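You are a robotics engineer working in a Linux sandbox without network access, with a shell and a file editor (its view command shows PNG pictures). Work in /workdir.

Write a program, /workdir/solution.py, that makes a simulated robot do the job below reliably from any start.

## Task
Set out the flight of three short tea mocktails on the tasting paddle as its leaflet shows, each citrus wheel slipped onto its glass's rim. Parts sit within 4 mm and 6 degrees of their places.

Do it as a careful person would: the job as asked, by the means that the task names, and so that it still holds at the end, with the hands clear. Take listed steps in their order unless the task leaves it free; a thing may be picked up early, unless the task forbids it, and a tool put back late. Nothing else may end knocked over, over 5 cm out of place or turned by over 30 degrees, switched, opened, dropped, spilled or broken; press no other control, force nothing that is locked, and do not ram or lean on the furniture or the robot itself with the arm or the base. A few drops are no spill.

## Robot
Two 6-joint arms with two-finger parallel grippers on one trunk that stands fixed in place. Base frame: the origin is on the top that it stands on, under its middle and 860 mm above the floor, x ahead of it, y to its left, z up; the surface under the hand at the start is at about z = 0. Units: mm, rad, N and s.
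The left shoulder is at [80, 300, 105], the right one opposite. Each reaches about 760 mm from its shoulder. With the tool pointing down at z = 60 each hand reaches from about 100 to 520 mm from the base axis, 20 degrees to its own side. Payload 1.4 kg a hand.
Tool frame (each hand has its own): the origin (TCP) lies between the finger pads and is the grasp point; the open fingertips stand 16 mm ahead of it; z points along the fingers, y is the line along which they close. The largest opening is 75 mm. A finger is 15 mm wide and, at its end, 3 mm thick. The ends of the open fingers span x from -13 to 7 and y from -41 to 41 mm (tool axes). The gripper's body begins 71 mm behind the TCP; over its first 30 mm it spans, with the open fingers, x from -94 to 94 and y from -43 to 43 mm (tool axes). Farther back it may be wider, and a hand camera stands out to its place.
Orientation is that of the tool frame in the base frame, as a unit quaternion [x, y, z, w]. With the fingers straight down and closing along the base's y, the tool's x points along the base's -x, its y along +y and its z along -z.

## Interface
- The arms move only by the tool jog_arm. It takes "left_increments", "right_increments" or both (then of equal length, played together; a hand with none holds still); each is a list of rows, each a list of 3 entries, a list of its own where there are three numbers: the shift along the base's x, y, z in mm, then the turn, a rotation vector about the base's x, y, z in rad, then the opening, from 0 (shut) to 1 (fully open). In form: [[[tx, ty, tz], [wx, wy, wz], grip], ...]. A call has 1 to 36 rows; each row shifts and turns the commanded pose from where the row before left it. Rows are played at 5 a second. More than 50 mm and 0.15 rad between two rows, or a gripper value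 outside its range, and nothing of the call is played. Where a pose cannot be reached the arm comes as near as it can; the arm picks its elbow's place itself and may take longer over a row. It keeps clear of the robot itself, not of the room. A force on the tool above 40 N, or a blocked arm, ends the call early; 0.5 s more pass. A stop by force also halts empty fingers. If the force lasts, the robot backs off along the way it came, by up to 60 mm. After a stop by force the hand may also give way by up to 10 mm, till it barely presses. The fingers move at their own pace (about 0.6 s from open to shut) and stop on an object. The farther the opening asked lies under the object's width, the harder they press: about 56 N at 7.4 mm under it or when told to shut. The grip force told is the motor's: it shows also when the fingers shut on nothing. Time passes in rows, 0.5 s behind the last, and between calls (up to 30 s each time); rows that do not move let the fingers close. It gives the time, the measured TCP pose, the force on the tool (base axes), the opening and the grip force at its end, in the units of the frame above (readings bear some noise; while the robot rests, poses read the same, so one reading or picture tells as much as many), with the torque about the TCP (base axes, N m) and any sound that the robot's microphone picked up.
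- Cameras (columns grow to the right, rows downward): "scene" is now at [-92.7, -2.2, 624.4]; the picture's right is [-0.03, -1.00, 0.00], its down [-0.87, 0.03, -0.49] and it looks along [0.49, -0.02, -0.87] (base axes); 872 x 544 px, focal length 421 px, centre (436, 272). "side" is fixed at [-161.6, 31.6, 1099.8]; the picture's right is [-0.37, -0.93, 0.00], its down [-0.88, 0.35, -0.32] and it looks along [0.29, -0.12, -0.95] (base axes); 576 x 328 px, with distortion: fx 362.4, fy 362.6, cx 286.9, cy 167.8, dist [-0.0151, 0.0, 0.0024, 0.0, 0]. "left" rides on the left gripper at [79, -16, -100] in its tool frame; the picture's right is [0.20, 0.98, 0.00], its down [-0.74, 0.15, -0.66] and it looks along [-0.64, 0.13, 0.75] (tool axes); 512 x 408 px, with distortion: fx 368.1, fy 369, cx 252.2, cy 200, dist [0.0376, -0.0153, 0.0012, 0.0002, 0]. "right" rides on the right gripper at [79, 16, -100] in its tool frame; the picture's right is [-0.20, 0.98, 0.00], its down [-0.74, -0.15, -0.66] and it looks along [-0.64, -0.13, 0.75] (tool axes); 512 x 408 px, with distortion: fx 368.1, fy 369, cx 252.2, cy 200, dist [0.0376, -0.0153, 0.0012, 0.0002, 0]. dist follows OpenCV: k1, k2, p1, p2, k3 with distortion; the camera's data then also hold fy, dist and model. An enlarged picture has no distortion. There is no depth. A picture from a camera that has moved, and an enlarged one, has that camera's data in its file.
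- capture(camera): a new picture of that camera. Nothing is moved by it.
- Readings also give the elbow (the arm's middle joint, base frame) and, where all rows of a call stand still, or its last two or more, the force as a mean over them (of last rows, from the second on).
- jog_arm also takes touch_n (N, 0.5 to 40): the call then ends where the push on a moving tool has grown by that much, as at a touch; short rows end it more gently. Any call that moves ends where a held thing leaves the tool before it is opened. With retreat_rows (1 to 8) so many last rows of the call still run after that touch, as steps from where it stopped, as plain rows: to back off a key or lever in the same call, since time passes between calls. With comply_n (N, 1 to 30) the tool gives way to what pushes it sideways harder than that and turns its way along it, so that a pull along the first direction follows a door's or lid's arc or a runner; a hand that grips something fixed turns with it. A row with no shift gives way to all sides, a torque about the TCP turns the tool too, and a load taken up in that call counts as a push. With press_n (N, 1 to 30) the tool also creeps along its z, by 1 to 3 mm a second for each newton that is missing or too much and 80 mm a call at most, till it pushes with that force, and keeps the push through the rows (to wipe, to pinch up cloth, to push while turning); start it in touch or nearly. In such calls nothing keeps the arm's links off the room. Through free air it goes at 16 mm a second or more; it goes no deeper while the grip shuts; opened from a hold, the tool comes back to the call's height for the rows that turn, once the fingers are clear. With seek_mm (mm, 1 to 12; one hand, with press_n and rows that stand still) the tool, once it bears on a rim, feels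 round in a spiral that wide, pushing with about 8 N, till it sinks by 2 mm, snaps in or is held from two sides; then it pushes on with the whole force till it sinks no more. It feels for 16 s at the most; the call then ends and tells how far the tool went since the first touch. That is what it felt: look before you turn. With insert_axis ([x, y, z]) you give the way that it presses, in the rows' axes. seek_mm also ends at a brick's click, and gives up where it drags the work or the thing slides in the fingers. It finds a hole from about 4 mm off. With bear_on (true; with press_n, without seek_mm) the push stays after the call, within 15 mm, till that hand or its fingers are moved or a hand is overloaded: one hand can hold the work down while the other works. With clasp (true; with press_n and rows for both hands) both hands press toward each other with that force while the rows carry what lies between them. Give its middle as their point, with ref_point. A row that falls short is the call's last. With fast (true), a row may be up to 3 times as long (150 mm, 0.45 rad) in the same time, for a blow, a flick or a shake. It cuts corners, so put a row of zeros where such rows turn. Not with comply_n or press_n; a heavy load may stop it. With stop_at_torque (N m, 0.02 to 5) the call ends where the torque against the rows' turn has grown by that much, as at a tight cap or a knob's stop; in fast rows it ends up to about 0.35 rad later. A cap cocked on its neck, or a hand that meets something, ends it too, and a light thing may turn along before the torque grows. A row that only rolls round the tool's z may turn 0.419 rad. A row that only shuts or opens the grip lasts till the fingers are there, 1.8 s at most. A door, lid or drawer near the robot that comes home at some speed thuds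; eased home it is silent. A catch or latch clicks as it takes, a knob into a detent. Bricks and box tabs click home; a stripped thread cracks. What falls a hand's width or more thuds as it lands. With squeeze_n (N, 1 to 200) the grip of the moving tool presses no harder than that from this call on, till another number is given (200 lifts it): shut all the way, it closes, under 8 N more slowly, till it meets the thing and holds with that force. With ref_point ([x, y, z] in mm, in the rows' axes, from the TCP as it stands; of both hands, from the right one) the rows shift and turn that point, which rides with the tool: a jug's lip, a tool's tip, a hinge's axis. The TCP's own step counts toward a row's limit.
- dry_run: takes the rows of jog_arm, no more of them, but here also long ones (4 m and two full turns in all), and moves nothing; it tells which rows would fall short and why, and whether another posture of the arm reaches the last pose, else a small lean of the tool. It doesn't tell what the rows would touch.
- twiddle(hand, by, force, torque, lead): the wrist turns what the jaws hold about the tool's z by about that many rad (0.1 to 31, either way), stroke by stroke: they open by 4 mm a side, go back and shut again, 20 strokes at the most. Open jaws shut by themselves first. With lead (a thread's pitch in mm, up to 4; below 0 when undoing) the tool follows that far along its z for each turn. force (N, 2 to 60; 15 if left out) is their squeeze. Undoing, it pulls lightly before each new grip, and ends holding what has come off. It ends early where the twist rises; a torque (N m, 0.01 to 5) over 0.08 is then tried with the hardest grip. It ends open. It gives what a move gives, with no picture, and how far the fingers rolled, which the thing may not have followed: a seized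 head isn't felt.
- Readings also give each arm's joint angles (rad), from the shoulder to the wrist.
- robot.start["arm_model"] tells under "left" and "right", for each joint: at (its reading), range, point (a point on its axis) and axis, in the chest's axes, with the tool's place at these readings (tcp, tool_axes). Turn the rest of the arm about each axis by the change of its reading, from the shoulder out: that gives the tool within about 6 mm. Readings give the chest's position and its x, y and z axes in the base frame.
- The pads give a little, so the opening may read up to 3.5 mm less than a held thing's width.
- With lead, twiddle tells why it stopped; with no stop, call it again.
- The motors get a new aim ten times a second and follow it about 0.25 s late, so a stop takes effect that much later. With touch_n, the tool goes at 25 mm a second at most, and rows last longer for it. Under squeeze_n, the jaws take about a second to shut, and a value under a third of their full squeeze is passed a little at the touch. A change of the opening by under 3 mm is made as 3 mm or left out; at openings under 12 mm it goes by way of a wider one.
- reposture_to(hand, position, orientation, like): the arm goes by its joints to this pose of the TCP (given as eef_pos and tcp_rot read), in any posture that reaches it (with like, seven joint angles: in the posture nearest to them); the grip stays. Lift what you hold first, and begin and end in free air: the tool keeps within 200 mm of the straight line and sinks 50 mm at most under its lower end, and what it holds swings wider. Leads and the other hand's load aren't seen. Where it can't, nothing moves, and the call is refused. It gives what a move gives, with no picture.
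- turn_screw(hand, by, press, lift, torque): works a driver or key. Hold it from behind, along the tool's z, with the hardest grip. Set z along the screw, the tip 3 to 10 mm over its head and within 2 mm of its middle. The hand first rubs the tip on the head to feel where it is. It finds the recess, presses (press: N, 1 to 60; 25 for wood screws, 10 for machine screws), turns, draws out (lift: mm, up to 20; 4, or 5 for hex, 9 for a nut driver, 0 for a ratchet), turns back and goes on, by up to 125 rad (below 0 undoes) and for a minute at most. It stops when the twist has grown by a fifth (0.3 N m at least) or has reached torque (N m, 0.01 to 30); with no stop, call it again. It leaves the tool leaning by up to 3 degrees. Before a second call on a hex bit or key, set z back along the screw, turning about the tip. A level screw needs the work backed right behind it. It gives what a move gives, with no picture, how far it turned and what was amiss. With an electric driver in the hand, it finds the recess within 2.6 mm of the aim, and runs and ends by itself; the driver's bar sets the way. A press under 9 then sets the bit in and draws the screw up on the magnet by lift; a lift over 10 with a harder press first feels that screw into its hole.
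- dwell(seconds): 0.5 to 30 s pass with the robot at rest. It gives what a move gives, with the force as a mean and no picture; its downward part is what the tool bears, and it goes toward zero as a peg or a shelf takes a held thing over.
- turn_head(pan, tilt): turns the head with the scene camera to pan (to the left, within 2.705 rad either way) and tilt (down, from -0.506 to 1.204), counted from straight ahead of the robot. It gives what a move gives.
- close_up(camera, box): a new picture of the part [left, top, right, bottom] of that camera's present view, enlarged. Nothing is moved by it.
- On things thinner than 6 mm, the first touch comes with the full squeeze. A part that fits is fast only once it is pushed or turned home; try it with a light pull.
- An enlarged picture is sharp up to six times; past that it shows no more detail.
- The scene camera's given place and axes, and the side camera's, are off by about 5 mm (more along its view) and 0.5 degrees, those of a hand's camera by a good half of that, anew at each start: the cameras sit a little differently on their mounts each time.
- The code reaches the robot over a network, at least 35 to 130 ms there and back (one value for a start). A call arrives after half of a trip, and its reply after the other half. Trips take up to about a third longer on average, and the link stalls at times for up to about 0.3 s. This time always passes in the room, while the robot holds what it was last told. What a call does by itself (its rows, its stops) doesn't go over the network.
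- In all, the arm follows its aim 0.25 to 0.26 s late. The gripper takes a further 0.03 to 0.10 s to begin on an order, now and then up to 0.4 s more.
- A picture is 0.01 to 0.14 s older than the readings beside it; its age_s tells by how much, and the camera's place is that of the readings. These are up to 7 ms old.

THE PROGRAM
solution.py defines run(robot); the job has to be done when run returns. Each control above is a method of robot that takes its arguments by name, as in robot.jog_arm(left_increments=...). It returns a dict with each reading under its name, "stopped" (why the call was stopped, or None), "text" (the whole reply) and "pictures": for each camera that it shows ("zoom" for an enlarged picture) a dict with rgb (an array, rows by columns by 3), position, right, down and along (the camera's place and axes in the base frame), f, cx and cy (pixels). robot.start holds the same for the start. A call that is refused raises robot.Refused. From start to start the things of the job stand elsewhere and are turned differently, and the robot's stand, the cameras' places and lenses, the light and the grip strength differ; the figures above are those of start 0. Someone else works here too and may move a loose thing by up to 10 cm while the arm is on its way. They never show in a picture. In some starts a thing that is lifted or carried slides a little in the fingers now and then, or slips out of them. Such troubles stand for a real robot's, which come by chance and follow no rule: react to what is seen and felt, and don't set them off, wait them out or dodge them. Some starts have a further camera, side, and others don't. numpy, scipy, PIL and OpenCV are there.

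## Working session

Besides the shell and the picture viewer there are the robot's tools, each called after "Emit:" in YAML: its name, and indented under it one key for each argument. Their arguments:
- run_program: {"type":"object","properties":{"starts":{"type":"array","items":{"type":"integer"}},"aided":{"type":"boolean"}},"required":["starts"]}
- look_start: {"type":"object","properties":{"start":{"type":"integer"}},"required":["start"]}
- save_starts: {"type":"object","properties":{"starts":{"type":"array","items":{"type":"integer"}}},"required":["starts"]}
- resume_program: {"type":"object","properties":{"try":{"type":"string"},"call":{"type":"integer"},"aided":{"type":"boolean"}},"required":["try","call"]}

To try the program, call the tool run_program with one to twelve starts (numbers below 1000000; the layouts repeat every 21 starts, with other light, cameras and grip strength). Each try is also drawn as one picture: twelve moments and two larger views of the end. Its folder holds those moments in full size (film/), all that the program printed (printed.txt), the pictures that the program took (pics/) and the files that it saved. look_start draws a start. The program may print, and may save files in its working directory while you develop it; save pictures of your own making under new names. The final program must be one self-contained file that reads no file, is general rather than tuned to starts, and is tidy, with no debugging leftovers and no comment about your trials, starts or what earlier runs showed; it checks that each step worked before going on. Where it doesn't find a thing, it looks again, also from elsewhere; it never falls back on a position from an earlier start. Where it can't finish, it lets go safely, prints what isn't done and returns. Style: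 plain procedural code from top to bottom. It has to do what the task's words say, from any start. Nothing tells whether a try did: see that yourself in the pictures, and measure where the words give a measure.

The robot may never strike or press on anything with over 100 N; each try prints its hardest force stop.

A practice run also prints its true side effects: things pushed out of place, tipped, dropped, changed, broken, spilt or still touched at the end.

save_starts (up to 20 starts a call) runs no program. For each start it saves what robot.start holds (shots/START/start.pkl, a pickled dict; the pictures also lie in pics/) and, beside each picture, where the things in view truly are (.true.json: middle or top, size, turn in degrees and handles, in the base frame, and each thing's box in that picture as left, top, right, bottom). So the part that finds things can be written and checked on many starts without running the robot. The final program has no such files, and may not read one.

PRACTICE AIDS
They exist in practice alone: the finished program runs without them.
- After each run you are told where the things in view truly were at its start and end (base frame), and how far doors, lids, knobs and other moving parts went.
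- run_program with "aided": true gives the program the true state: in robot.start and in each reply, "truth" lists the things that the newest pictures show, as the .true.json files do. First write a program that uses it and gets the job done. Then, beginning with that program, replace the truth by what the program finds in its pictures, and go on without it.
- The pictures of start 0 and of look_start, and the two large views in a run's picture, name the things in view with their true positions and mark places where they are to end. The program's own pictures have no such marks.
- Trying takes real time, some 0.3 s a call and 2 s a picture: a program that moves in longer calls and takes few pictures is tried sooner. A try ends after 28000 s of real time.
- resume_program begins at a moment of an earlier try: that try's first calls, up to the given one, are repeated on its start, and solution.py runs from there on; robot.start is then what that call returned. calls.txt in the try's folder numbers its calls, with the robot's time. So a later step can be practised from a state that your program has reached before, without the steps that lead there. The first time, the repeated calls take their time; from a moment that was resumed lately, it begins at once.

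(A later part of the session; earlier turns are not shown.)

```bash
cd /workdir; cat dev/p3_est.py dev/p4_see.py
```

```text
# ---------------------------------------------------------------- the common estimate
# world.x holds small corrections, in named blocks, and world.cov how uncertain they are.

JOINT_PLAY = np.array([3.0, 3.5, 3.0, 5.0, 6.0, 6.0]) / 1000


def spread(shift, turn):
    """Standard deviations of a pose, from mm and degrees (one value or three for each)."""
    return np.r_[np.broadcast_to(shift, 3), np.broadcast_to(turn, 3) * DEG]


def set_block(world, name, deviations):
    """Starts a block anew: no correction, this uncertainty, and no ties to the others."""
    if name not in world.blocks:
        world.blocks[name] = len(world.x) + np.arange(len(deviations))
        world.x, world.cov = np.pad(world.x, (0, len(deviations))), np.pad(world.cov, (0, len(deviations)))
    block = world.blocks[name]
    world.x[block] = world.cov[block, :] = world.cov[:, block] = 0
    world.cov[block, block] = np.square(deviations)


def loosen(world, name, deviations, about=np.eye(4)):
    """Adds uncertainty to a block; for a pose, along and about the axes of a frame within it."""
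    turn, block = about[:3, :3], world.blocks[name]
    effects = np.block([[turn, np.cross(about[:3, 3], turn.T).T], [0 * turn, turn]]) * deviations
    world.cov[np.ix_(block, block)] += effects @ effects.T


def put(world, thing, parent, pose, deviations):
    """Notes that a thing is at this pose in its parent: None (the table), a hand or the paddle."""
    thing.parent, thing.pose = parent, pose
    set_block(world, thing.name, deviations)


def arm_model(world, hand, x=None):
    """Where an arm's foot truly stands, and what has to be added to its joints' readings."""
    x = world.x if x is None else x
    return Record(hand=hand, foot=FEET[hand] @ nudge(x[world.blocks[hand + " foot"]]),
                  errors=x[world.blocks[hand + " zero"]] + x[world.blocks[hand + " play"]])


def pose_of(world, name, x=None):
    """Where a hand or a thing truly is."""
    x = world.x if x is None else x
    if name is None:
        return np.eye(4)
    if name in SIDE:
        model = arm_model(world, name, x)
        return forward(model.foot, world.arms[name].joints + model.errors)
    thing = world.things[name]
    return pose_of(world, thing.parent, x) @ thing.pose @ nudge(x[world.blocks[name]])


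def camera_pose(world, camera, x=None):
    x = world.x if x is None else x
    mount = world.cameras[camera].mount @ nudge(x[world.blocks[camera + " camera"]])
    return pose_of(world, camera if camera in SIDE else None, x) @ mount


def sensitivity(world, relative):
    """A pose that depends on the estimate, and its change (in its own axes) with each entry."""
    pose = relative(world.x)
    back, slopes = inv(pose), np.zeros((6, len(world.x)))
    for index in range(len(world.x)):
        x = world.x.copy()
        x[index] += 1e-6
        change = (back @ relative(x) - np.eye(4)) / 1e-6
        slopes[:, index] = np.r_[change[:3, 3], change[2, 1], change[0, 2], change[1, 0]]
    return pose, slopes


def update(world, slopes, information, pull):
    """A Kalman step for evidence about slopes @ x, given as information and information @ error."""
    gain = world.cov @ slopes.T @ inv(np.eye(len(pull)) + information @ slopes @ world.cov @ slopes.T)
    world.x += gain @ pull
    world.cov -= gain @ information @ slopes @ world.cov
    world.cov = (world.cov + world.cov.T) / 2


def read_joints(hand, reply):
    """The joint readings in this program's signs, sharpened by the finer reading of the tool's place."""
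    swing, shoulder, _, elbow, pitch, yaw, roll = reply[hand + "_joint angles"]
    joints = np.array([-SIDE[hand] * swing, shoulder, elbow, pitch, SIDE[hand] * (np.pi / 2 - yaw), -SIDE[hand] * roll])
    place = forward(FEET[hand], joints)[:3, 3]
    effects = np.array([forward(FEET[hand], joints + step)[:3, 3] - place for step in np.eye(6) / 1000]) * 1000
    return joints + effects @ np.linalg.solve(effects.T @ effects + 150 ** 2 * np.eye(3), reply[hand + "_eef_pos"] - place)


def note_readings(world, reply):
    for hand, arm in world.arms.items():
        joints = read_joints(hand, reply)
        moved = abs(joints - arm.joints)
        kept = np.exp(-np.maximum(moved - 0.001, 0) / 0.02)
        play = world.blocks[hand + " play"]
        world.x[play] *= kept
        world.cov[play, :] *= kept[:, None]
        world.cov[:, play] *= kept
        loosen(world, hand + " play", JOINT_PLAY * np.sqrt(1 - kept ** 2))
        arm.joints, arm.width = joints, reply[hand + "_width"]


def given_pose(picture):
    pose = np.eye(4)
    pose[:3, :3] = Rotation.from_matrix(np.array([picture[axis] for axis in ("right", "down", "along")]).T).as_matrix()
    pose[:3, 3] = picture["position"]
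    return pose


def new_world(robot):
    world = Record(robot=robot, x=np.zeros(0), cov=np.zeros((0, 0)), blocks={}, things={}, done={}, arms={}, cameras={},
                   fixtures=list(FIXTURES), random=np.random.default_rng(0))
    for hand in SIDE:
        world.arms[hand] = Record(joints=np.zeros(6), grip=1.0)
        set_block(world, hand + " zero", np.array([1.2, 1.5, 1.5, 2.5, 2.5, 2.5]) * DEG)
        set_block(world, hand + " play", JOINT_PLAY)
        set_block(world, hand + " foot", spread((9, 9, 3), (0.7, 0.7, 0)))
        set_block(world, hand + " camera", spread(2.7, 0.35))
    set_block(world, "scene camera", spread((4, 4, 9), 0.5))
    note_readings(world, robot.start)
    for camera in ("scene", *SIDE):
        picture = robot.start["pictures"][camera]
        carrier = pose_of(world, camera if camera in SIDE else None)
        world.cameras[camera] = Record(mount=inv(carrier) @ given_pose(picture), f=picture["f"],
                                       centre=np.array([picture["cx"], picture["cy"]]),
                                       size=np.array(picture["rgb"].shape[1::-1]))
    return world


# ---------------------------------------------------------------- what stands where

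def hand_bodies(hand, tool, width, with_camera=True):
    bodies = [(tool @ frame((0, side * width / 2, 0)), body) for side in (-1, 1) for body in FINGER_SOLIDS[side]]
    return bodies + [(tool, body) for body in HAND_SOLIDS + CAMERA_SOLIDS[hand] * with_camera]


UPPER_ARM, FOREARM, WRIST = [drum([(radius, -25), (radius, length + 20)]) for radius, length in zip((38, 40, 42), LINKS)]
ARM_FOOT = drum([(44, 0), (44, 120)])
# The table, the robot's pole with its foot, and the space beyond the work area, where the leaflet leans.
FIXTURES = [(np.eye(4), body) for body in (
    box((-500, 900), (-900, 900), (-50, 0)), drum([(56, 0), (56, 40)]), box((-130, 36), (-36, 36), (0, 600)),
    solid([(x + 0.45 * z, y, z) for x in (500, 900) for y in (-900, 900) for z in (0, 500)]))]


def arm_bodies(foot, joints):
    """The arm's foot and its three links."""
    points = arm_points(foot, joints)
    pitch = np.cumsum(joints[1:4]) - [0, ELBOW_BEND, 0]
    return [(foot, ARM_FOOT)] + [(frame(points[k], joints[0] * UP) @ frame(turn=(0, pitch[k], 0)), body)
                                 for k, body in enumerate((UPPER_ARM, FOREARM, WRIST))]


def robot_bodies(world, hand, with_camera=True):
    model, arm = arm_model(world, hand), world.arms[hand]
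    return arm_bodies(model.foot, arm.joints + model.errors) + hand_bodies(hand, pose_of(world, hand), arm.width, with_camera)


def thing_bodies(world, things):
    poses = [pose_of(world, thing.name) for thing in things]
    return [(pose, body) for pose, thing in zip(poses, things) for body in thing.shape.solids + thing.stand]


def hidden(points, eye, bodies, margin=1.5):
    """Which points have one of the bodies between themselves and the eye."""
    blocked = np.zeros(len(points), bool)
    for pose, body in bodies:
        back = inv(pose)
        at_eye = body.planes[:, :3] @ carried(back, eye) + body.planes[:, 3] - margin
        at_point = carried(back, points) @ body.planes[:, :3].T + body.planes[:, 3] - margin
        crossing = at_eye / (at_eye - at_point + 1e-9)
        enter = np.where(at_point < at_eye, crossing, 0).max(1)
        leave = np.where(at_point > at_eye, crossing, 1).min(1)
        blocked |= np.maximum(enter, 0) < np.minimum(leave, 1)
    return blocked


# ---------------------------------------------------------------- pictures

def project(lens, points):
    """Pixel places of points in a camera's frame; the first pixel's middle is (0.5, 0.5)."""
    return lens.centre + lens.f * points[..., :2] / np.maximum(points[..., 2:], 1.0)


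def prepared(camera, shot):
    """A picture with its map of edges: their strength by direction, as cosine and sine of twice the angle."""
    shade = np.log(cv2.GaussianBlur(shot["rgb"].astype(np.float32), (0, 0), 0.9) + 12)
    dx, dy = cv2.Scharr(shade, -1, 1, 0) / 32, cv2.Scharr(shade, -1, 0, 1) / 32
    tensor = cv2.GaussianBlur(np.dstack([(dx * dx - dy * dy).sum(2), 2 * (dx * dy).sum(2)]), (0, 0), 0.7)
    energy = norm(tensor, axis=2, keepdims=True)
    grain = max(6 * float(np.percentile(energy, 35)), 1e-4)
    return Record(camera=camera, rgb=shot["rgb"], shade=shade, f=shot["f"], centre=np.array([shot["cx"], shot["cy"]]),
                  size=np.array(shade.shape[1::-1]), tensor=tensor / grain, edges={0: tensor / (energy + grain)})


def edge_map(picture, blur):
    """The map of edges, spread out by about so many pixels."""
    level = max(0, round(np.log2(max(blur, 0.1)) + 0.5))
    if level not in picture.edges:
        sigma = 2 ** (level - 0.5)
        picture.edges[level] = cv2.GaussianBlur(picture.edges[0], (0, 0), sigma) * np.float32(np.hypot(1, sigma / 2.5))
    return picture.edges[level]


def sample(image, pixels):
    return cv2.remap(image, (pixels - 0.5).astype(np.float32), None, cv2.INTER_LINEAR)


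def take_picture(world, camera, points=None):
    """An enlarged picture that just holds these points, or the camera's whole view."""
    lens = world.cameras[camera]
    middle, half = lens.size / 2, lens.size / 2
    if points is not None:
        pixels = np.clip(project(lens, carried(inv(camera_pose(world, camera)), points)), 0, lens.size)
        share = np.clip((np.ptp(pixels, axis=0) / lens.size).max() * 1.1, 1 / 5.5, 1)
        half = lens.size * share / 2
        middle = np.clip((pixels.min(0) + pixels.max(0)) / 2, half, lens.size - half)
    reply = world.robot.close_up(camera=camera, box=[int(v) for v in np.r_[middle - half, middle + half]])
    return prepared(camera, reply["pictures"]["zoom"])


# ---------------------------------------------------------------- fitting outlines

def drawn(picture, edge, relative):
    """An outline in a picture: pixels, normals, and how each pixel moves along its normal with the pose."""
    points = carried(relative, edge[:, :3])
    pixels = project(picture, points)
    along = unit(project(picture, points + 0.1 * edge[:, 3:] @ relative[:3, :3].T) - pixels)
    normals = np.c_[along[:, 1], -along[:, 0]]
    depth = np.maximum(points[:, 2:], 1.0)
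    push = (picture.f / depth * np.c_[normals, -(normals * points[:, :2]).sum(1, keepdims=True) / depth]) @ relative[:3, :3]
    return pixels, normals, np.c_[push, np.cross(edge[:, :3], push)]


def doubled(normals):
    return np.c_[normals[:, 0] ** 2 - normals[:, 1] ** 2, 2 * normals[:, 0] * normals[:, 1]].astype(np.float32)


def moved_pixels(picture, points, relative, guesses):
    """Pixels of the points for each of many small changes of the pose."""
    moves = np.stack([np.tile(axis, (len(points), 1)) for axis in np.eye(3)] + [np.cross(axis, points) for axis in np.eye(3)])
    moves = (moves @ relative[:3, :3].T).reshape(6, -1).astype(np.float32)
    moved = (guesses.astype(np.float32) @ moves).reshape(len(guesses), -1, 3) + carried(relative, points).astype(np.float32)
    return project(picture, moved)


def edge_scores(picture, edge, relative, guesses, blur):
    found = sample(edge_map(picture, blur), moved_pixels(picture, edge[:, :3], relative, guesses))
    return found.reshape(len(guesses), -1) @ doubled(drawn(picture, edge, relative)[1]).ravel() / len(edge)


def search_near(world, picture, edge, relative, cov):
    """The change of pose, within its uncertainty, under which the outline lies best on edges."""
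    edge = edge[::len(edge) // 200 + 1]
    slopes = drawn(picture, edge, relative)[2]
    stiffness = slopes.T @ slopes / len(edge)
    reach = np.sqrt(np.trace(stiffness @ cov))
    precision = inv(cov)
    guesses = world.random.multivariate_normal(np.zeros(6), 1.5 * cov, 4000, method="cholesky")
    while True:
        reach /= 2
        scores = edge_scores(picture, edge, relative, guesses, reach / 2)
        scores -= 0.004 * ((guesses @ precision) * guesses).sum(1)
        best = guesses[np.argsort(-scores)[:40]]
        if reach < 0.7:
            return best[0]
        jitter = inv(4 * precision + stiffness * 3 / reach ** 2)
        guesses = np.vstack([best, np.repeat(best, 40, 0)
                             + world.random.multivariate_normal(np.zeros(6), jitter, 1600, method="cholesky")])


def nearest_edges(picture, pixels, normals, reach):
    """For each pixel, the distance along its normal to the best edge nearby, and that edge's strength."""
    steps = np.linspace(-2 * reach, 2 * reach, 25)
    tensor = sample(picture.tensor, pixels[:, None] + steps[:, None] * normals[:, None])
    profile = np.sqrt(np.maximum((tensor * doubled(normals)[:, None]).sum(2), 0))
    peaks = (profile[:, 1:-1] >= profile[:, :-2]) & (profile[:, 1:-1] > profile[:, 2:])
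    strength = peaks * profile[:, 1:-1] ** 2 / (profile[:, 1:-1] ** 2 + 2)
    chosen = (strength * np.exp(-0.5 * (steps[1:-1] / reach) ** 2)).argmax(1)
    before, at, after = [profile[np.arange(len(pixels)), chosen + k] for k in range(3)]
    between = np.clip(0.5 * (before - after) / (before - 2 * at + after - 1e-6), -0.5, 0.5)
    return steps[chosen + 1] + between * (steps[1] - steps[0]), strength[np.arange(len(pixels)), chosen]


def fit_outline(world, picture, outline_for, slack, relative, cov):
    """Fits an outline, starting from its pose in the camera's frame and that pose's uncertainty.

    Gives the change of pose, the evidence for the Kalman step, and the share of the outline that
    lies on edges; or None where too little of it is in view.
    """
    cov = cov + np.diag(spread(0.05, 0.01) ** 2)
    edge = outline_for(relative)
    if len(edge) < 12:
        return None
    change = search_near(world, picture, edge, relative, cov)
    edge = outline_for(relative @ nudge(change))
    if len(edge) < 12:
        return None
    noise = np.hypot(0.7, slack * picture.f / carried(relative, edge[:, :3])[:, 2].mean())
    for reach in noise * np.array([2.0, 1.6, 1.3, 1.2]):
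        pixels, normals, slopes = drawn(picture, edge, relative @ nudge(change))
        offsets, strength = nearest_edges(picture, pixels, normals, reach)
        offsets = offsets + slopes @ change
        for _ in range(3):
            weights = strength / (1 + ((offsets - slopes @ change) / noise) ** 2) ** 2
            scaled = weights / noise ** 2 / np.hypot(1, weights.sum() / 25)
            information, pull = slopes.T @ (slopes * scaled[:, None]), slopes.T @ (scaled * offsets)
            change = np.linalg.solve(information + inv(cov), pull)
    return Record(change=change, information=information, pull=pull, support=weights.mean(), count=len(edge), edge=edge)


def visible_outline(world, picture, thing):
    """A function that gives the part of a thing's outline that is in view and not covered."""
    camera = camera_pose(world, picture.camera)
    bodies = [body for hand in SIDE for body in robot_bodies(world, hand, hand != picture.camera)]
    bodies += [(pose_of(world, thing.name), body) for body in thing.stand]
    for other in world.things.values():
        if other is not thing and (other.kind, thing.kind) != ("glass", "ball"):
            pose = pose_of(world, other.name) @ frame(-3 * UP * (other.kind == "paddle"))
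            bodies += [(pose, body) for body in other.shape.solids[:2 - (other.kind == "glass")]]

    def outline_for(relative):
        edge = thing.shape.outline(inv(relative)[:3, 3])
        points = carried(relative, edge[:, :3])
        pixels = project(picture, points)
        seen = (points[:, 2] > 20) & (pixels > 4).all(1) & (pixels < picture.size - 4).all(1)
        return edge[seen & ~hidden(carried(camera, points), camera[:3, 3], bodies)]
    return outline_for


def observe(world, picture, thing):
    """Fits a thing to a picture and, where the fit is good, takes it into the estimate."""
    relative, slopes = sensitivity(world, lambda x: inv(camera_pose(world, picture.camera, x)) @ pose_of(world, thing.name, x))
    fit = fit_outline(world, picture, visible_outline(world, picture, thing), thing.shape.slack,
                      relative, slopes @ world.cov @ slopes.T)
    if fit is None or fit.support < thing.shape.least_support:
        return False
    update(world, slopes, fit.information, fit.pull)
    return True


def observe_fingers(world, picture):
    """Finds how a hand's camera sits on its mount, from the open fingers in its picture."""
    hand = picture.camera
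    relative, slopes = sensitivity(world, lambda x: inv(camera_pose(world, hand, x)) @ pose_of(world, hand, x))
    fit = fit_outline(world, picture, lambda pose: fingers_outline(inv(pose)[:3, 3]), 0.15,
                      relative, slopes @ world.cov @ slopes.T)
    if fit.support < 0.45:
        return False
    update(world, slopes, fit.information, fit.pull)
    return True


def look(world, camera, things, around=None):
    """Takes a picture of these points, fits the things to it, and gives those that were seen."""
    picture = take_picture(world, camera, around)
    return [thing.name for thing in things if observe(world, picture, thing)]


def extent(world, thing, margin):
    """Points that span a thing and a margin around it."""
    points = carried(pose_of(world, thing.name), np.vstack([body.skin for body in thing.shape.solids]))
    low, high = points.min(0) - (margin, margin, 0), points.max(0) + (margin, margin, margin / 3)
    return np.array([(x, y, z) for x in (low[0], high[0]) for y in (low[1], high[1]) for z in (low[2], high[2])])
```

```bash
cd /workdir; cat dev/p5_move.py dev/p6_find.py
```

```text
# ---------------------------------------------------------------- moving

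FULL_OPENING = 75.0


def jog(world, hand, steps, rests=0, **options):
    """Plays steps of six numbers, then rests for some rows."""
    steps, grip = list(steps) + [np.zeros(6)] * rests, world.arms[hand].grip
    for first in range(0, len(steps), 36):
        rows = [[step[:3].tolist(), step[3:].tolist(), grip] for step in steps[first:first + 36]]
        reply = world.robot.jog_arm(**{hand + "_increments": rows}, **options)
        note_readings(world, reply)
        if reply["stopped"]:
            raise Trouble(f"the {hand} arm was stopped: {reply['stopped']}")


def open_to(world, hand, width):
    world.arms[hand].grip = width / FULL_OPENING
    jog(world, hand, [], 3)


def shut(world, hand, squeeze):
    world.arms[hand].grip = 0.0
    jog(world, hand, [], 6, squeeze_n=squeeze)


def steps_between(poses):
    return np.array([np.r_[b[:3, 3] - a[:3, 3], turn_of(b @ inv(a))] for a, b in zip(poses, poses[1:])])


def joints_for(model, tool):
    """The joint readings at which the tool truly has this pose."""
    return inverse(model.foot, tool) - model.errors


def tool_at(model, joints):
    return forward(model.foot, joints + model.errors)


def follow(world, hand, path, pace):
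    """Moves through these joint readings, at about pace mm a row."""
    path = [world.arms[hand].joints] + path
    aims = path[:1]
    for start, end in zip(path, path[1:]):
        steps = steps_between([forward(FEET[hand], joints) for joints in np.linspace(start, end, 9)])
        count = int(8 * max(norm(steps[:, :3], axis=1).max(), 250 * norm(steps[:, 3:], axis=1).max()) / pace) + 1
        aims += list(np.linspace(start, end, count + 1)[1:])
    jog(world, hand, steps_between([forward(FEET[hand], aim) for aim in aims]), 1)


def glide(world, hand, goal, point, way, stride, tolerance=None, turning=False, give=18.0):
    """Moves a point that rides with the tool along a way, to where it is with the tool at goal.

    The joints jump where they turn back but run true while they keep going, so the move is made
    in short strides that each take out a share of the drift. It ends early where it is blocked.
    Gives how far the point still is from its place, along the way and aside of it.
    """
    target, asked, first = carried(goal, point), 0.0, None
    for _ in range(40):
        tool = pose_of(world, hand)
        at = carried(tool, point)
        ahead = (target - at) @ way
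        aside = target - at - ahead * way
        first = ahead if first is None else first
        if ahead < 0.8 and (tolerance is None or norm(aside) < tolerance) or asked - (first - ahead) > give:
            break
        advance = np.clip(ahead, 0, stride / (1 + norm(aside) / 3))
        turn = turn_of(goal @ inv(tool))
        turn = 0.4 * turn * (turning and norm(turn) > 0.8 * DEG) / max(1, norm(turn) / 0.1)
        moved = frame(at + advance * way + 0.6 * aside / max(1, norm(aside) / 8), turn) @ frame(-at) @ tool
        step = steps_between([joints_pose(world, hand, pose) for pose in (tool, moved)])
        jog(world, hand, step)
        asked += advance
    return ahead, norm(aside)


def joints_pose(world, hand, tool):
    """The pose that the robot reads where the tool truly has this one."""
    joints = joints_for(arm_model(world, hand), tool)
    if np.isnan(joints).any():
        raise Trouble(f"the {hand} arm is too short")
    return forward(FEET[hand], joints)


# ---------------------------------------------------------------- keeping clear

def packed(bodies):
    return Record(planes=[(body.planes @ inv(pose)).T for pose, body in bodies],
                  middles=np.array([carried(pose, body.middle) for pose, body in bodies]),
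                  radii=np.array([body.radius for _, body in bodies]))


def surroundings(world, hand, without=None):
    """An arm's model, with all that it has to keep clear of while the other arm is parked."""
    things = [thing for thing in world.things.values() if thing is not without and thing.parent != hand]
    bodies = thing_bodies(world, things) + world.fixtures + [(foot, ARM_FOOT) for name, foot in FEET.items() if name != hand]
    if without is not None:
        bodies += [(pose_of(world, without.name), body) for body in without.stand]
    model = arm_model(world, hand)
    model.room = packed(bodies)
    return model


def gaps(movers, room, most=30.0):
    """For each body in the room, how near the movers come to it."""
    found = np.full(len(room.radii), most)
    for pose, mover in movers:
        middle, points = carried(pose, mover.middle), carried(pose, mover.skin)
        for index in np.flatnonzero(norm(room.middles - middle, axis=1) - room.radii - mover.radius < found):
            planes = room.planes[index]
            if (middle @ planes[:3] + planes[3]).max() - mover.radius < found[index]:
                found[index] = min(found[index], (points @ planes[:3] + planes[3]).max(1).min())
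    return found


def arm_gaps(model, joints, width, load=()):
    """The gaps around an arm, its hand and its load; the load is given in the tool's frame."""
    tool, links = tool_at(model, joints), arm_bodies(model.foot, joints + model.errors)
    movers = hand_bodies(model.hand, tool, width) + [(tool @ pose, body) for pose, body in load]
    return np.r_[gaps(movers + links[2:], model.room), gaps(movers, packed(links[:2]))]


def pose_cost(model, joints, width, load):
    """How tight and how awkward a posture is; infinite where it touches something."""
    found = arm_gaps(model, joints, width, load)
    if found.min() < 0.5:
        return np.inf
    slant = np.arccos(-tool_at(model, joints)[2, 2]) - 10 * DEG
    return (3 * np.exp(-found[found < 30] / 4).sum() + np.exp(-joint_room(joints) / 0.05)
            + 0.1 * np.square(joints[4:]).sum() + 1.2 * slant ** 2)


def raised(model, joints, height, inward=0.0, tilt=0.0, swing=0.0):
    """Joint readings with the tool moved to a height and toward the arm's foot, leaning forward as it must."""
    joints = joints + (swing, 0, 0, 0, 0, 0)
    tool, out = tool_at(model, joints), np.array([np.cos(joints[0]), np.sin(joints[0]), 0])
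    place = np.r_[tool[:2, 3] - inward * out[:2], max(height, tool[2, 3])]
    for more in np.arange(0, 70, 5) * DEG:
        found = joints_for(model, frame(place, (tilt + more) * np.cross(out, UP)) @ frame(turn=turn_of(tool)))
        if joint_room(found) > 0.03:
            return found
    return joints


def shortfall(model, path, width, load, limit):
    """By how much a path comes nearer to things than it should; more room is asked away from its ends."""
    ends = [(tool_at(model, joints)[:3, 3], arm_gaps(model, joints, width, load).min()) for joints in (path[0], path[-1])]
    worst = 0.0
    for start, end in zip(path, path[1:]):
        for joints in np.linspace(start, end, int(abs(end - start) @ (25, 25, 20, 12, 10, 6)) + 2)[1:]:
            place = tool_at(model, joints)[:3, 3]
            wanted = min([22.0] + [0.65 * gap - 1.0 + 0.1 * norm(place - at) for at, gap in ends])
            worst = max(worst, wanted - arm_gaps(model, joints, width, load).min())
            if worst >= limit:
                return worst
    return worst


def travel(world, hand, goal):
    """Takes the arm to these joint readings, up and over all that stands on the table."""
    start, model, width = world.arms[hand].joints, surroundings(world, hand), world.arms[hand].width
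    held = [thing for thing in world.things.values() if thing.parent == hand]
    load = [(inv(pose_of(world, hand)) @ pose, body) for pose, body in thing_bodies(world, held)]
    best, least = None, 8.0
    for attempt in range(300):
        height = (0, 140, 170, 200, 230, 260)[attempt] if attempt < 6 else world.random.uniform(120, 300)
        sides = []
        for joints in (start, goal):
            aside = world.random.uniform((-40, -0.2, -0.3), (100, 0.4, 0.3)) * (attempt >= 6)
            halfway = (tool_at(model, joints)[2, 3] + height) / 2
            sides.append([joints, raised(model, joints, halfway, *(world.random.uniform() * aside)),
                          raised(model, joints, height, *aside)])
        path = sides[0] + sides[1][::-1]
        short = shortfall(model, path, width, load, least)
        if short < least:
            best, least = path, short
        if least <= attempt / 40:
            break
    if best is None:
        raise Trouble(f"no clear way for the {hand} arm")
    follow(world, hand, best[1:], 18.0 if held else 28.0)


def parked(hand, swing=125 * DEG):
    """Joint readings with the hand drawn in and raised, swung to the arm's own side."""
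    return np.r_[swing * SIDE[hand], inverse(np.eye(4), frame((260, 0, 230)) @ hand_turn(0, 25 * DEG))[1:]]


def park(world, hand):
    if abs(world.arms[hand].joints - parked(hand)).max() > 0.2:
        travel(world, hand, parked(hand))


# ---------------------------------------------------------------- finding things

STANDS = {"card": [box((-40, 40), (-16, 16), (-6, 11))],
          "wheel": [box((-1.5, 1.5), (-29, 29), (-27.5, 2)), box((-28, 28), (-29, 29), (-27.5, -23.5))]}


def survey(world):
    world.robot.turn_head(pan=0.0, tilt=1.07)
    for hand in SIDE:
        follow(world, hand, [parked(hand, 0), parked(hand)], 28.0)
    reply = world.robot.capture(camera="scene")
    world.cameras["scene"].mount = given_pose(reply["pictures"]["scene"])
    truth_things(world, reply["truth"])
    for low, high in ((-580, -150), (-215, 215), (150, 580)):
        points = [(x, y, z) for x in (10, 490) for y in (low, high) for z in (0, 60)]
        picture = take_picture(world, "scene", points)
        for thing in world.things.values():
            observe(world, picture, thing)
```

```bash
cd /workdir; cat dev/p7_job.py dev/p8_run.py
```

```text
# ---------------------------------------------------------------- grasps

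def tip_grip(x, z, tilt):
    """A grip with the middle of the fingertips at this point of a flat thing."""
    return frame((x, 0, z)) @ hand_turn(0, tilt * DEG) @ frame((0, 0, -15))


ANY_TURN = [frame(turn=heading * DEG * UP) for heading in range(0, 360, 15)]
ANY_TILT = [turn @ frame(turn=(0, -tilt * DEG, 0)) for turn in ANY_TURN for tilt in (-10, 5, 15, 22, 30, 40)]
HALF_TURNS = [np.eye(4), frame(turn=np.pi * UP)]
LEANS = [frame(turn=(lean * DEG, 0, 0)) for lean in (0, 2, 4)]

# For each kind of part: the tool's poses on it; the turns that leave it the same; the poses, with
# their costs, in which it may be let go at its place; its width and the fingers' openings before
# the grasp and after it; the squeeze; how far it is lifted from its stand and lowered into its place.
HANDLING = {
    "flask": Record(grips=[frame(44 * UP) @ hand_turn(0, tilt * DEG) for tilt in (-15, 0, 10, 20, 27, 34, 41, 48)],
                    turns=ANY_TURN, settings=[(turn, 0) for turn in ANY_TURN],
                    width=38, before=60, after=52, squeeze=30, lift=12, entry=10),
    "glass": Record(grips=[frame(86 * UP) @ hand_turn(0, tilt * DEG) for tilt in (-15, 0, 10, 20, 27, 34, 41, 48)],
                    turns=ANY_TURN, settings=[(turn, 0) for turn in ANY_TURN],
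                    width=58, before=75, after=72, squeeze=20, lift=12, entry=8),
    "ball": Record(grips=[hand_turn(0, 0) @ frame((1, 0, -8))], turns=ANY_TILT,
                   settings=[(frame(rise * UP) @ turn, 0.5 * rise) for turn in ANY_TILT for rise in (0, 4, 8)],
                   width=30, before=50, after=35, squeeze=12, lift=15, entry=25),
    "wheel": Record(grips=[tip_grip(tilt / 12, 8 + tilt / 12, tilt) for tilt in (0, 10, 20, 30, 40)],
                    turns=HALF_TURNS, settings=[(turn, 0) for turn in HALF_TURNS],
                    width=6, before=26, after=20, squeeze=5, lift=30, entry=23),
    "card": Record(grips=[turn @ tip_grip(x, 30, tilt) for turn in HALF_TURNS for x in (-19, -10) for tilt in (10, 20, 27, 34, 41)],
                   turns=[np.eye(4)], settings=[(lean, 0.3 * k) for k, lean in enumerate(LEANS)],
                   width=2, before=20, after=9, squeeze=15, lift=18, entry=12),
}
STAND_OFF = 45.0
HOVER = 16.0


def backed(tool, distance):
    return tool @ frame((0, 0, -distance))


def chain_cost(model, stages, limit):
    """The summed cost of some poses, each with its opening and load; given up once it passes limit."""
    postures = [joints_for(model, tool) for tool, _, _ in stages]
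    if min(joint_room(joints) for joints in postures) < 0.025:
        return np.inf
    total = 0.0
    for joints, (_, width, load) in zip(postures, stages):
        total += pose_cost(model, joints, width, load)
        if total >= limit:
            return np.inf
    return total


def best_taking(model, thing, source, grip):
    """The cheapest turn of a grip about a thing at source."""
    how, best = HANDLING[thing.kind], Record(cost=np.inf)
    for turn in how.turns:
        tool = source @ turn @ grip
        stages = [(tool, how.before, ()), (backed(tool, STAND_OFF / 2), how.before, ()),
                  (backed(tool, STAND_OFF), how.before, ()), (frame(how.lift * UP) @ tool, how.width, ())]
        cost = chain_cost(model, stages, best.cost)
        if cost < best.cost:
            best = Record(cost=cost, hand=model.hand, turn=turn, grip=grip)
    return best


def best_setting(model, thing, place, grip):
    """The cheapest way to set a thing down at place, with the tool at grip on it."""
    how, best = HANDLING[thing.kind], Record(cost=np.inf)
    load = [(inv(grip), body) for body in thing.shape.solids]
    for setting, extra in how.settings:
        tool = place @ setting @ grip
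        stages = [(tool, how.after, ()), (backed(tool, 15), how.after, ()), (backed(tool, 30), how.after, ()),
                  (frame((how.entry + HOVER) * UP) @ tool, how.width, load)]
        cost = extra + chain_cost(model, stages, best.cost - extra)
        if cost < best.cost:
            best = Record(cost=cost, setting=setting)
    return best


def best_carry(world, thing, source, place):
    """The hand and the grip that suit both the taking at source and the setting down at place."""
    best = Record(cost=np.inf)
    for hand in SIDE:
        model = surroundings(world, hand, thing)
        for grip in HANDLING[thing.kind].grips:
            taking = best_taking(model, thing, source, grip)
            if taking.cost < best.cost:
                taking.cost += best_setting(model, thing, place, grip).cost
                best = taking if taking.cost < best.cost else best
    return best


def place_of(world, kind, column):
    """What a part goes on, and the part's pose on that."""
    x = COLUMNS[column]
    if kind in ("ball", "wheel"):
        return Record(on=world.done["glass", column].name, pose=frame({"ball": (0, 0, 78), "wheel": (27.9, 0, 88)}[kind]))
    hollow = {"flask": FLASK_WELL, "glass": GLASS_WELL, "card": SLOT}[kind]
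    return Record(on="paddle", pose=frame((x, hollow.y, hollow.floor)))


def spot(world, place):
    return pose_of(world, place.on) @ place.pose


# ---------------------------------------------------------------- taking and setting down

SLIP = spread((1.2, 0.3, 1.2), (0.6, 2.5, 0.8))
FINGERTIP = (0, 0, 15)


def grip_on(world, thing):
    """The pose of the tool in the frame of the thing that it holds."""
    return inv(pose_of(world, thing.name)) @ pose_of(world, thing.parent)


def take(world, thing, plan):
    how, hand = HANDLING[thing.kind], plan.hand

    def grasp(distance):
        return backed(pose_of(world, thing.name) @ plan.turn @ plan.grip, distance)

    def sight():
        if not look(world, hand, [thing], extent(world, thing, 30)):
            raise Trouble(f"the {thing.name} is not where it was")

    open_to(world, hand, how.before)
    model = arm_model(world, hand)
    travel(world, hand, raised(model, joints_for(model, grasp(STAND_OFF)), 145, 15))
    loosen(world, thing.name, spread((1.5, 1.5, 0), (0, 0, 1)))
    sight()
    travel(world, hand, joints_for(arm_model(world, hand), grasp(STAND_OFF)))
    for distance, tolerance in ((20, 1.2), (0, None)):
        sight()
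        glide(world, hand, grasp(distance), FINGERTIP, grasp(0)[:3, 2], 5.0, tolerance, turning=distance > 0)
    shut(world, hand, how.squeeze)
    if not -4 < world.arms[hand].width - how.width < 3:
        raise Trouble(f"the fingers did not close on the {thing.name}")
    world.fixtures += [(pose_of(world, thing.name), body) for body in thing.stand]
    thing.stand = []
    put(world, thing, hand, inv(plan.grip), spread(0.1, 0.1))
    loosen(world, thing.name, SLIP, plan.grip)
    glide(world, hand, frame(how.lift * UP) @ pose_of(world, hand), FINGERTIP, UP, 4.0)


def look_at_work(world, hand, thing, marks):
    """Looks at a thing and at the marks around it, from the hand and from above."""
    seen = look(world, hand, marks + [thing], extent(world, thing, 70))
    return seen + look(world, "scene", marks + [thing], extent(world, thing, 70))


def set_down(world, thing, place):
    how, hand = HANDLING[thing.kind], thing.parent
    marks = [world.things[name] for name in sorted({"paddle", place.on}, reverse=True)]
    look(world, hand, [thing], extent(world, thing, 15))
    plan = best_setting(surroundings(world, hand), thing, spot(world, place), grip_on(world, thing))
    if plan.cost == np.inf:
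        raise Trouble(f"no way to set the {thing.name} down")

    def above(rise):
        return frame(rise * UP) @ spot(world, place) @ plan.setting @ grip_on(world, thing)

    def offset():
        return (inv(spot(world, place)) @ pose_of(world, thing.name))[:3, 3]

    def origin():
        return inv(grip_on(world, thing))[:3, 3]

    travel(world, hand, joints_for(arm_model(world, hand), above(how.entry + HOVER)))
    loosen(world, thing.name, SLIP, grip_on(world, thing))
    for attempt in range(5):
        look_at_work(world, hand, thing, marks)
        print('  offset', offset())
        if attempt and norm(offset()[:2]) < 1.0:
            break
        glide(world, hand, above(how.entry + 5), origin(), -UP, 2.0, 0.6, turning=not attempt)
    glide(world, hand, above(0), origin(), -UP, 2.0, give=4.5)
    print('  down', offset())
    loosen(world, thing.name, SLIP, grip_on(world, thing))
    look_at_work(world, hand, thing, marks)
    print('  seat', offset())
    open_to(world, hand, how.after)
    put(world, thing, place.on, place.pose @ frame(-51 * UP * (thing.kind == "ball")), spread(1.5, 2))
    tool = pose_of(world, hand)
    glide(world, hand, backed(tool, 30), FINGERTIP, -tool[:3, 2], 5.0)
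    look_at_work(world, hand, thing, marks)
    print('  left', world.x[world.blocks[thing.name]] / spread(1, 1))
    if thing.kind in ("flask", "glass"):
        put(world, thing, place.on, place.pose, spread((0.4, 0.4, 0.1), 0.1))


def viewpoint(world, hand, target, swing):
    """Joint readings for a look at a target from above, with the arm swung about this far aside from it."""
    model, foot = surroundings(world, hand), FEET[hand][:3, 3]
    for attempt in range(400):
        aside, reach, height, tilt = (swing, 300, 165, 10 * DEG) + world.random.normal(0, (0.2, 40, 20, 0.15)) * attempt / 100
        out = np.arctan2(*(target - foot)[1::-1]) - SIDE[hand] * aside
        place = foot + (reach * np.cos(out), reach * np.sin(out), height)
        joints = joints_for(model, frame(place) @ hand_turn(np.arctan2(*(target - place)[1::-1]), tilt))
        if joint_room(joints) > 0.04 and arm_gaps(model, joints, FULL_OPENING).min() > 28:
            return joints
    raise Trouble(f"no room for the {hand} hand to look from")


def calibrate(world, hand):
    """Learns the arm's errors by looking at the paddle from several sides."""
    for swing in (0, 0.3, -0.75):
        travel(world, hand, viewpoint(world, hand, pose_of(world, "paddle")[:3, 3], swing))
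        picture = take_picture(world, hand)
        observe_fingers(world, picture)
        observe(world, picture, world.things["paddle"])


STEPS = [("flask", ("red", "yellow", "green")), ("glass", None), ("ball", None),
         ("wheel", ("orange", "lemon", "lime")), ("card", ("red", "yellow", "green"))]


def run(robot):
    world = new_world(robot)
    survey(world)
    for hand in SIDE:
        calibrate(world, hand)
        park(world, hand)
    for kind, colours in STEPS:
        if kind not in ONLY: continue
        waiting = [thing for thing in world.things.values() if thing.kind == kind]
        middle = np.mean([pose_of(world, thing.name)[:3, 3] for thing in waiting], 0)
        for column in sorted(range(3), key=lambda k: -norm(spot(world, place_of(world, kind, k))[:3, 3] - middle)):
            place = place_of(world, kind, column)
            choice = [world.things[f"{colours[column]} {kind}"]] if colours else [thing for thing in waiting if thing.parent is None]
            plans = [(best_carry(world, thing, pose_of(world, thing.name), spot(world, place)), thing) for thing in choice]
            plan, thing = min(plans, key=lambda pair: pair[0].cost)
            print('==', thing.name, column, plan.hand, round(plan.cost, 1), 'tilt', round(np.arccos(-(plan.turn @ plan.grip)[2, 2]) / DEG))
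            park(world, "left" if plan.hand == "right" else "right")
            take(world, thing, plan)
            set_down(world, thing, place)
            world.done[kind, column] = thing
    for hand in SIDE:
        park(world, hand)
    take_picture(world, "scene", extent(world, world.things["paddle"], 30))
```

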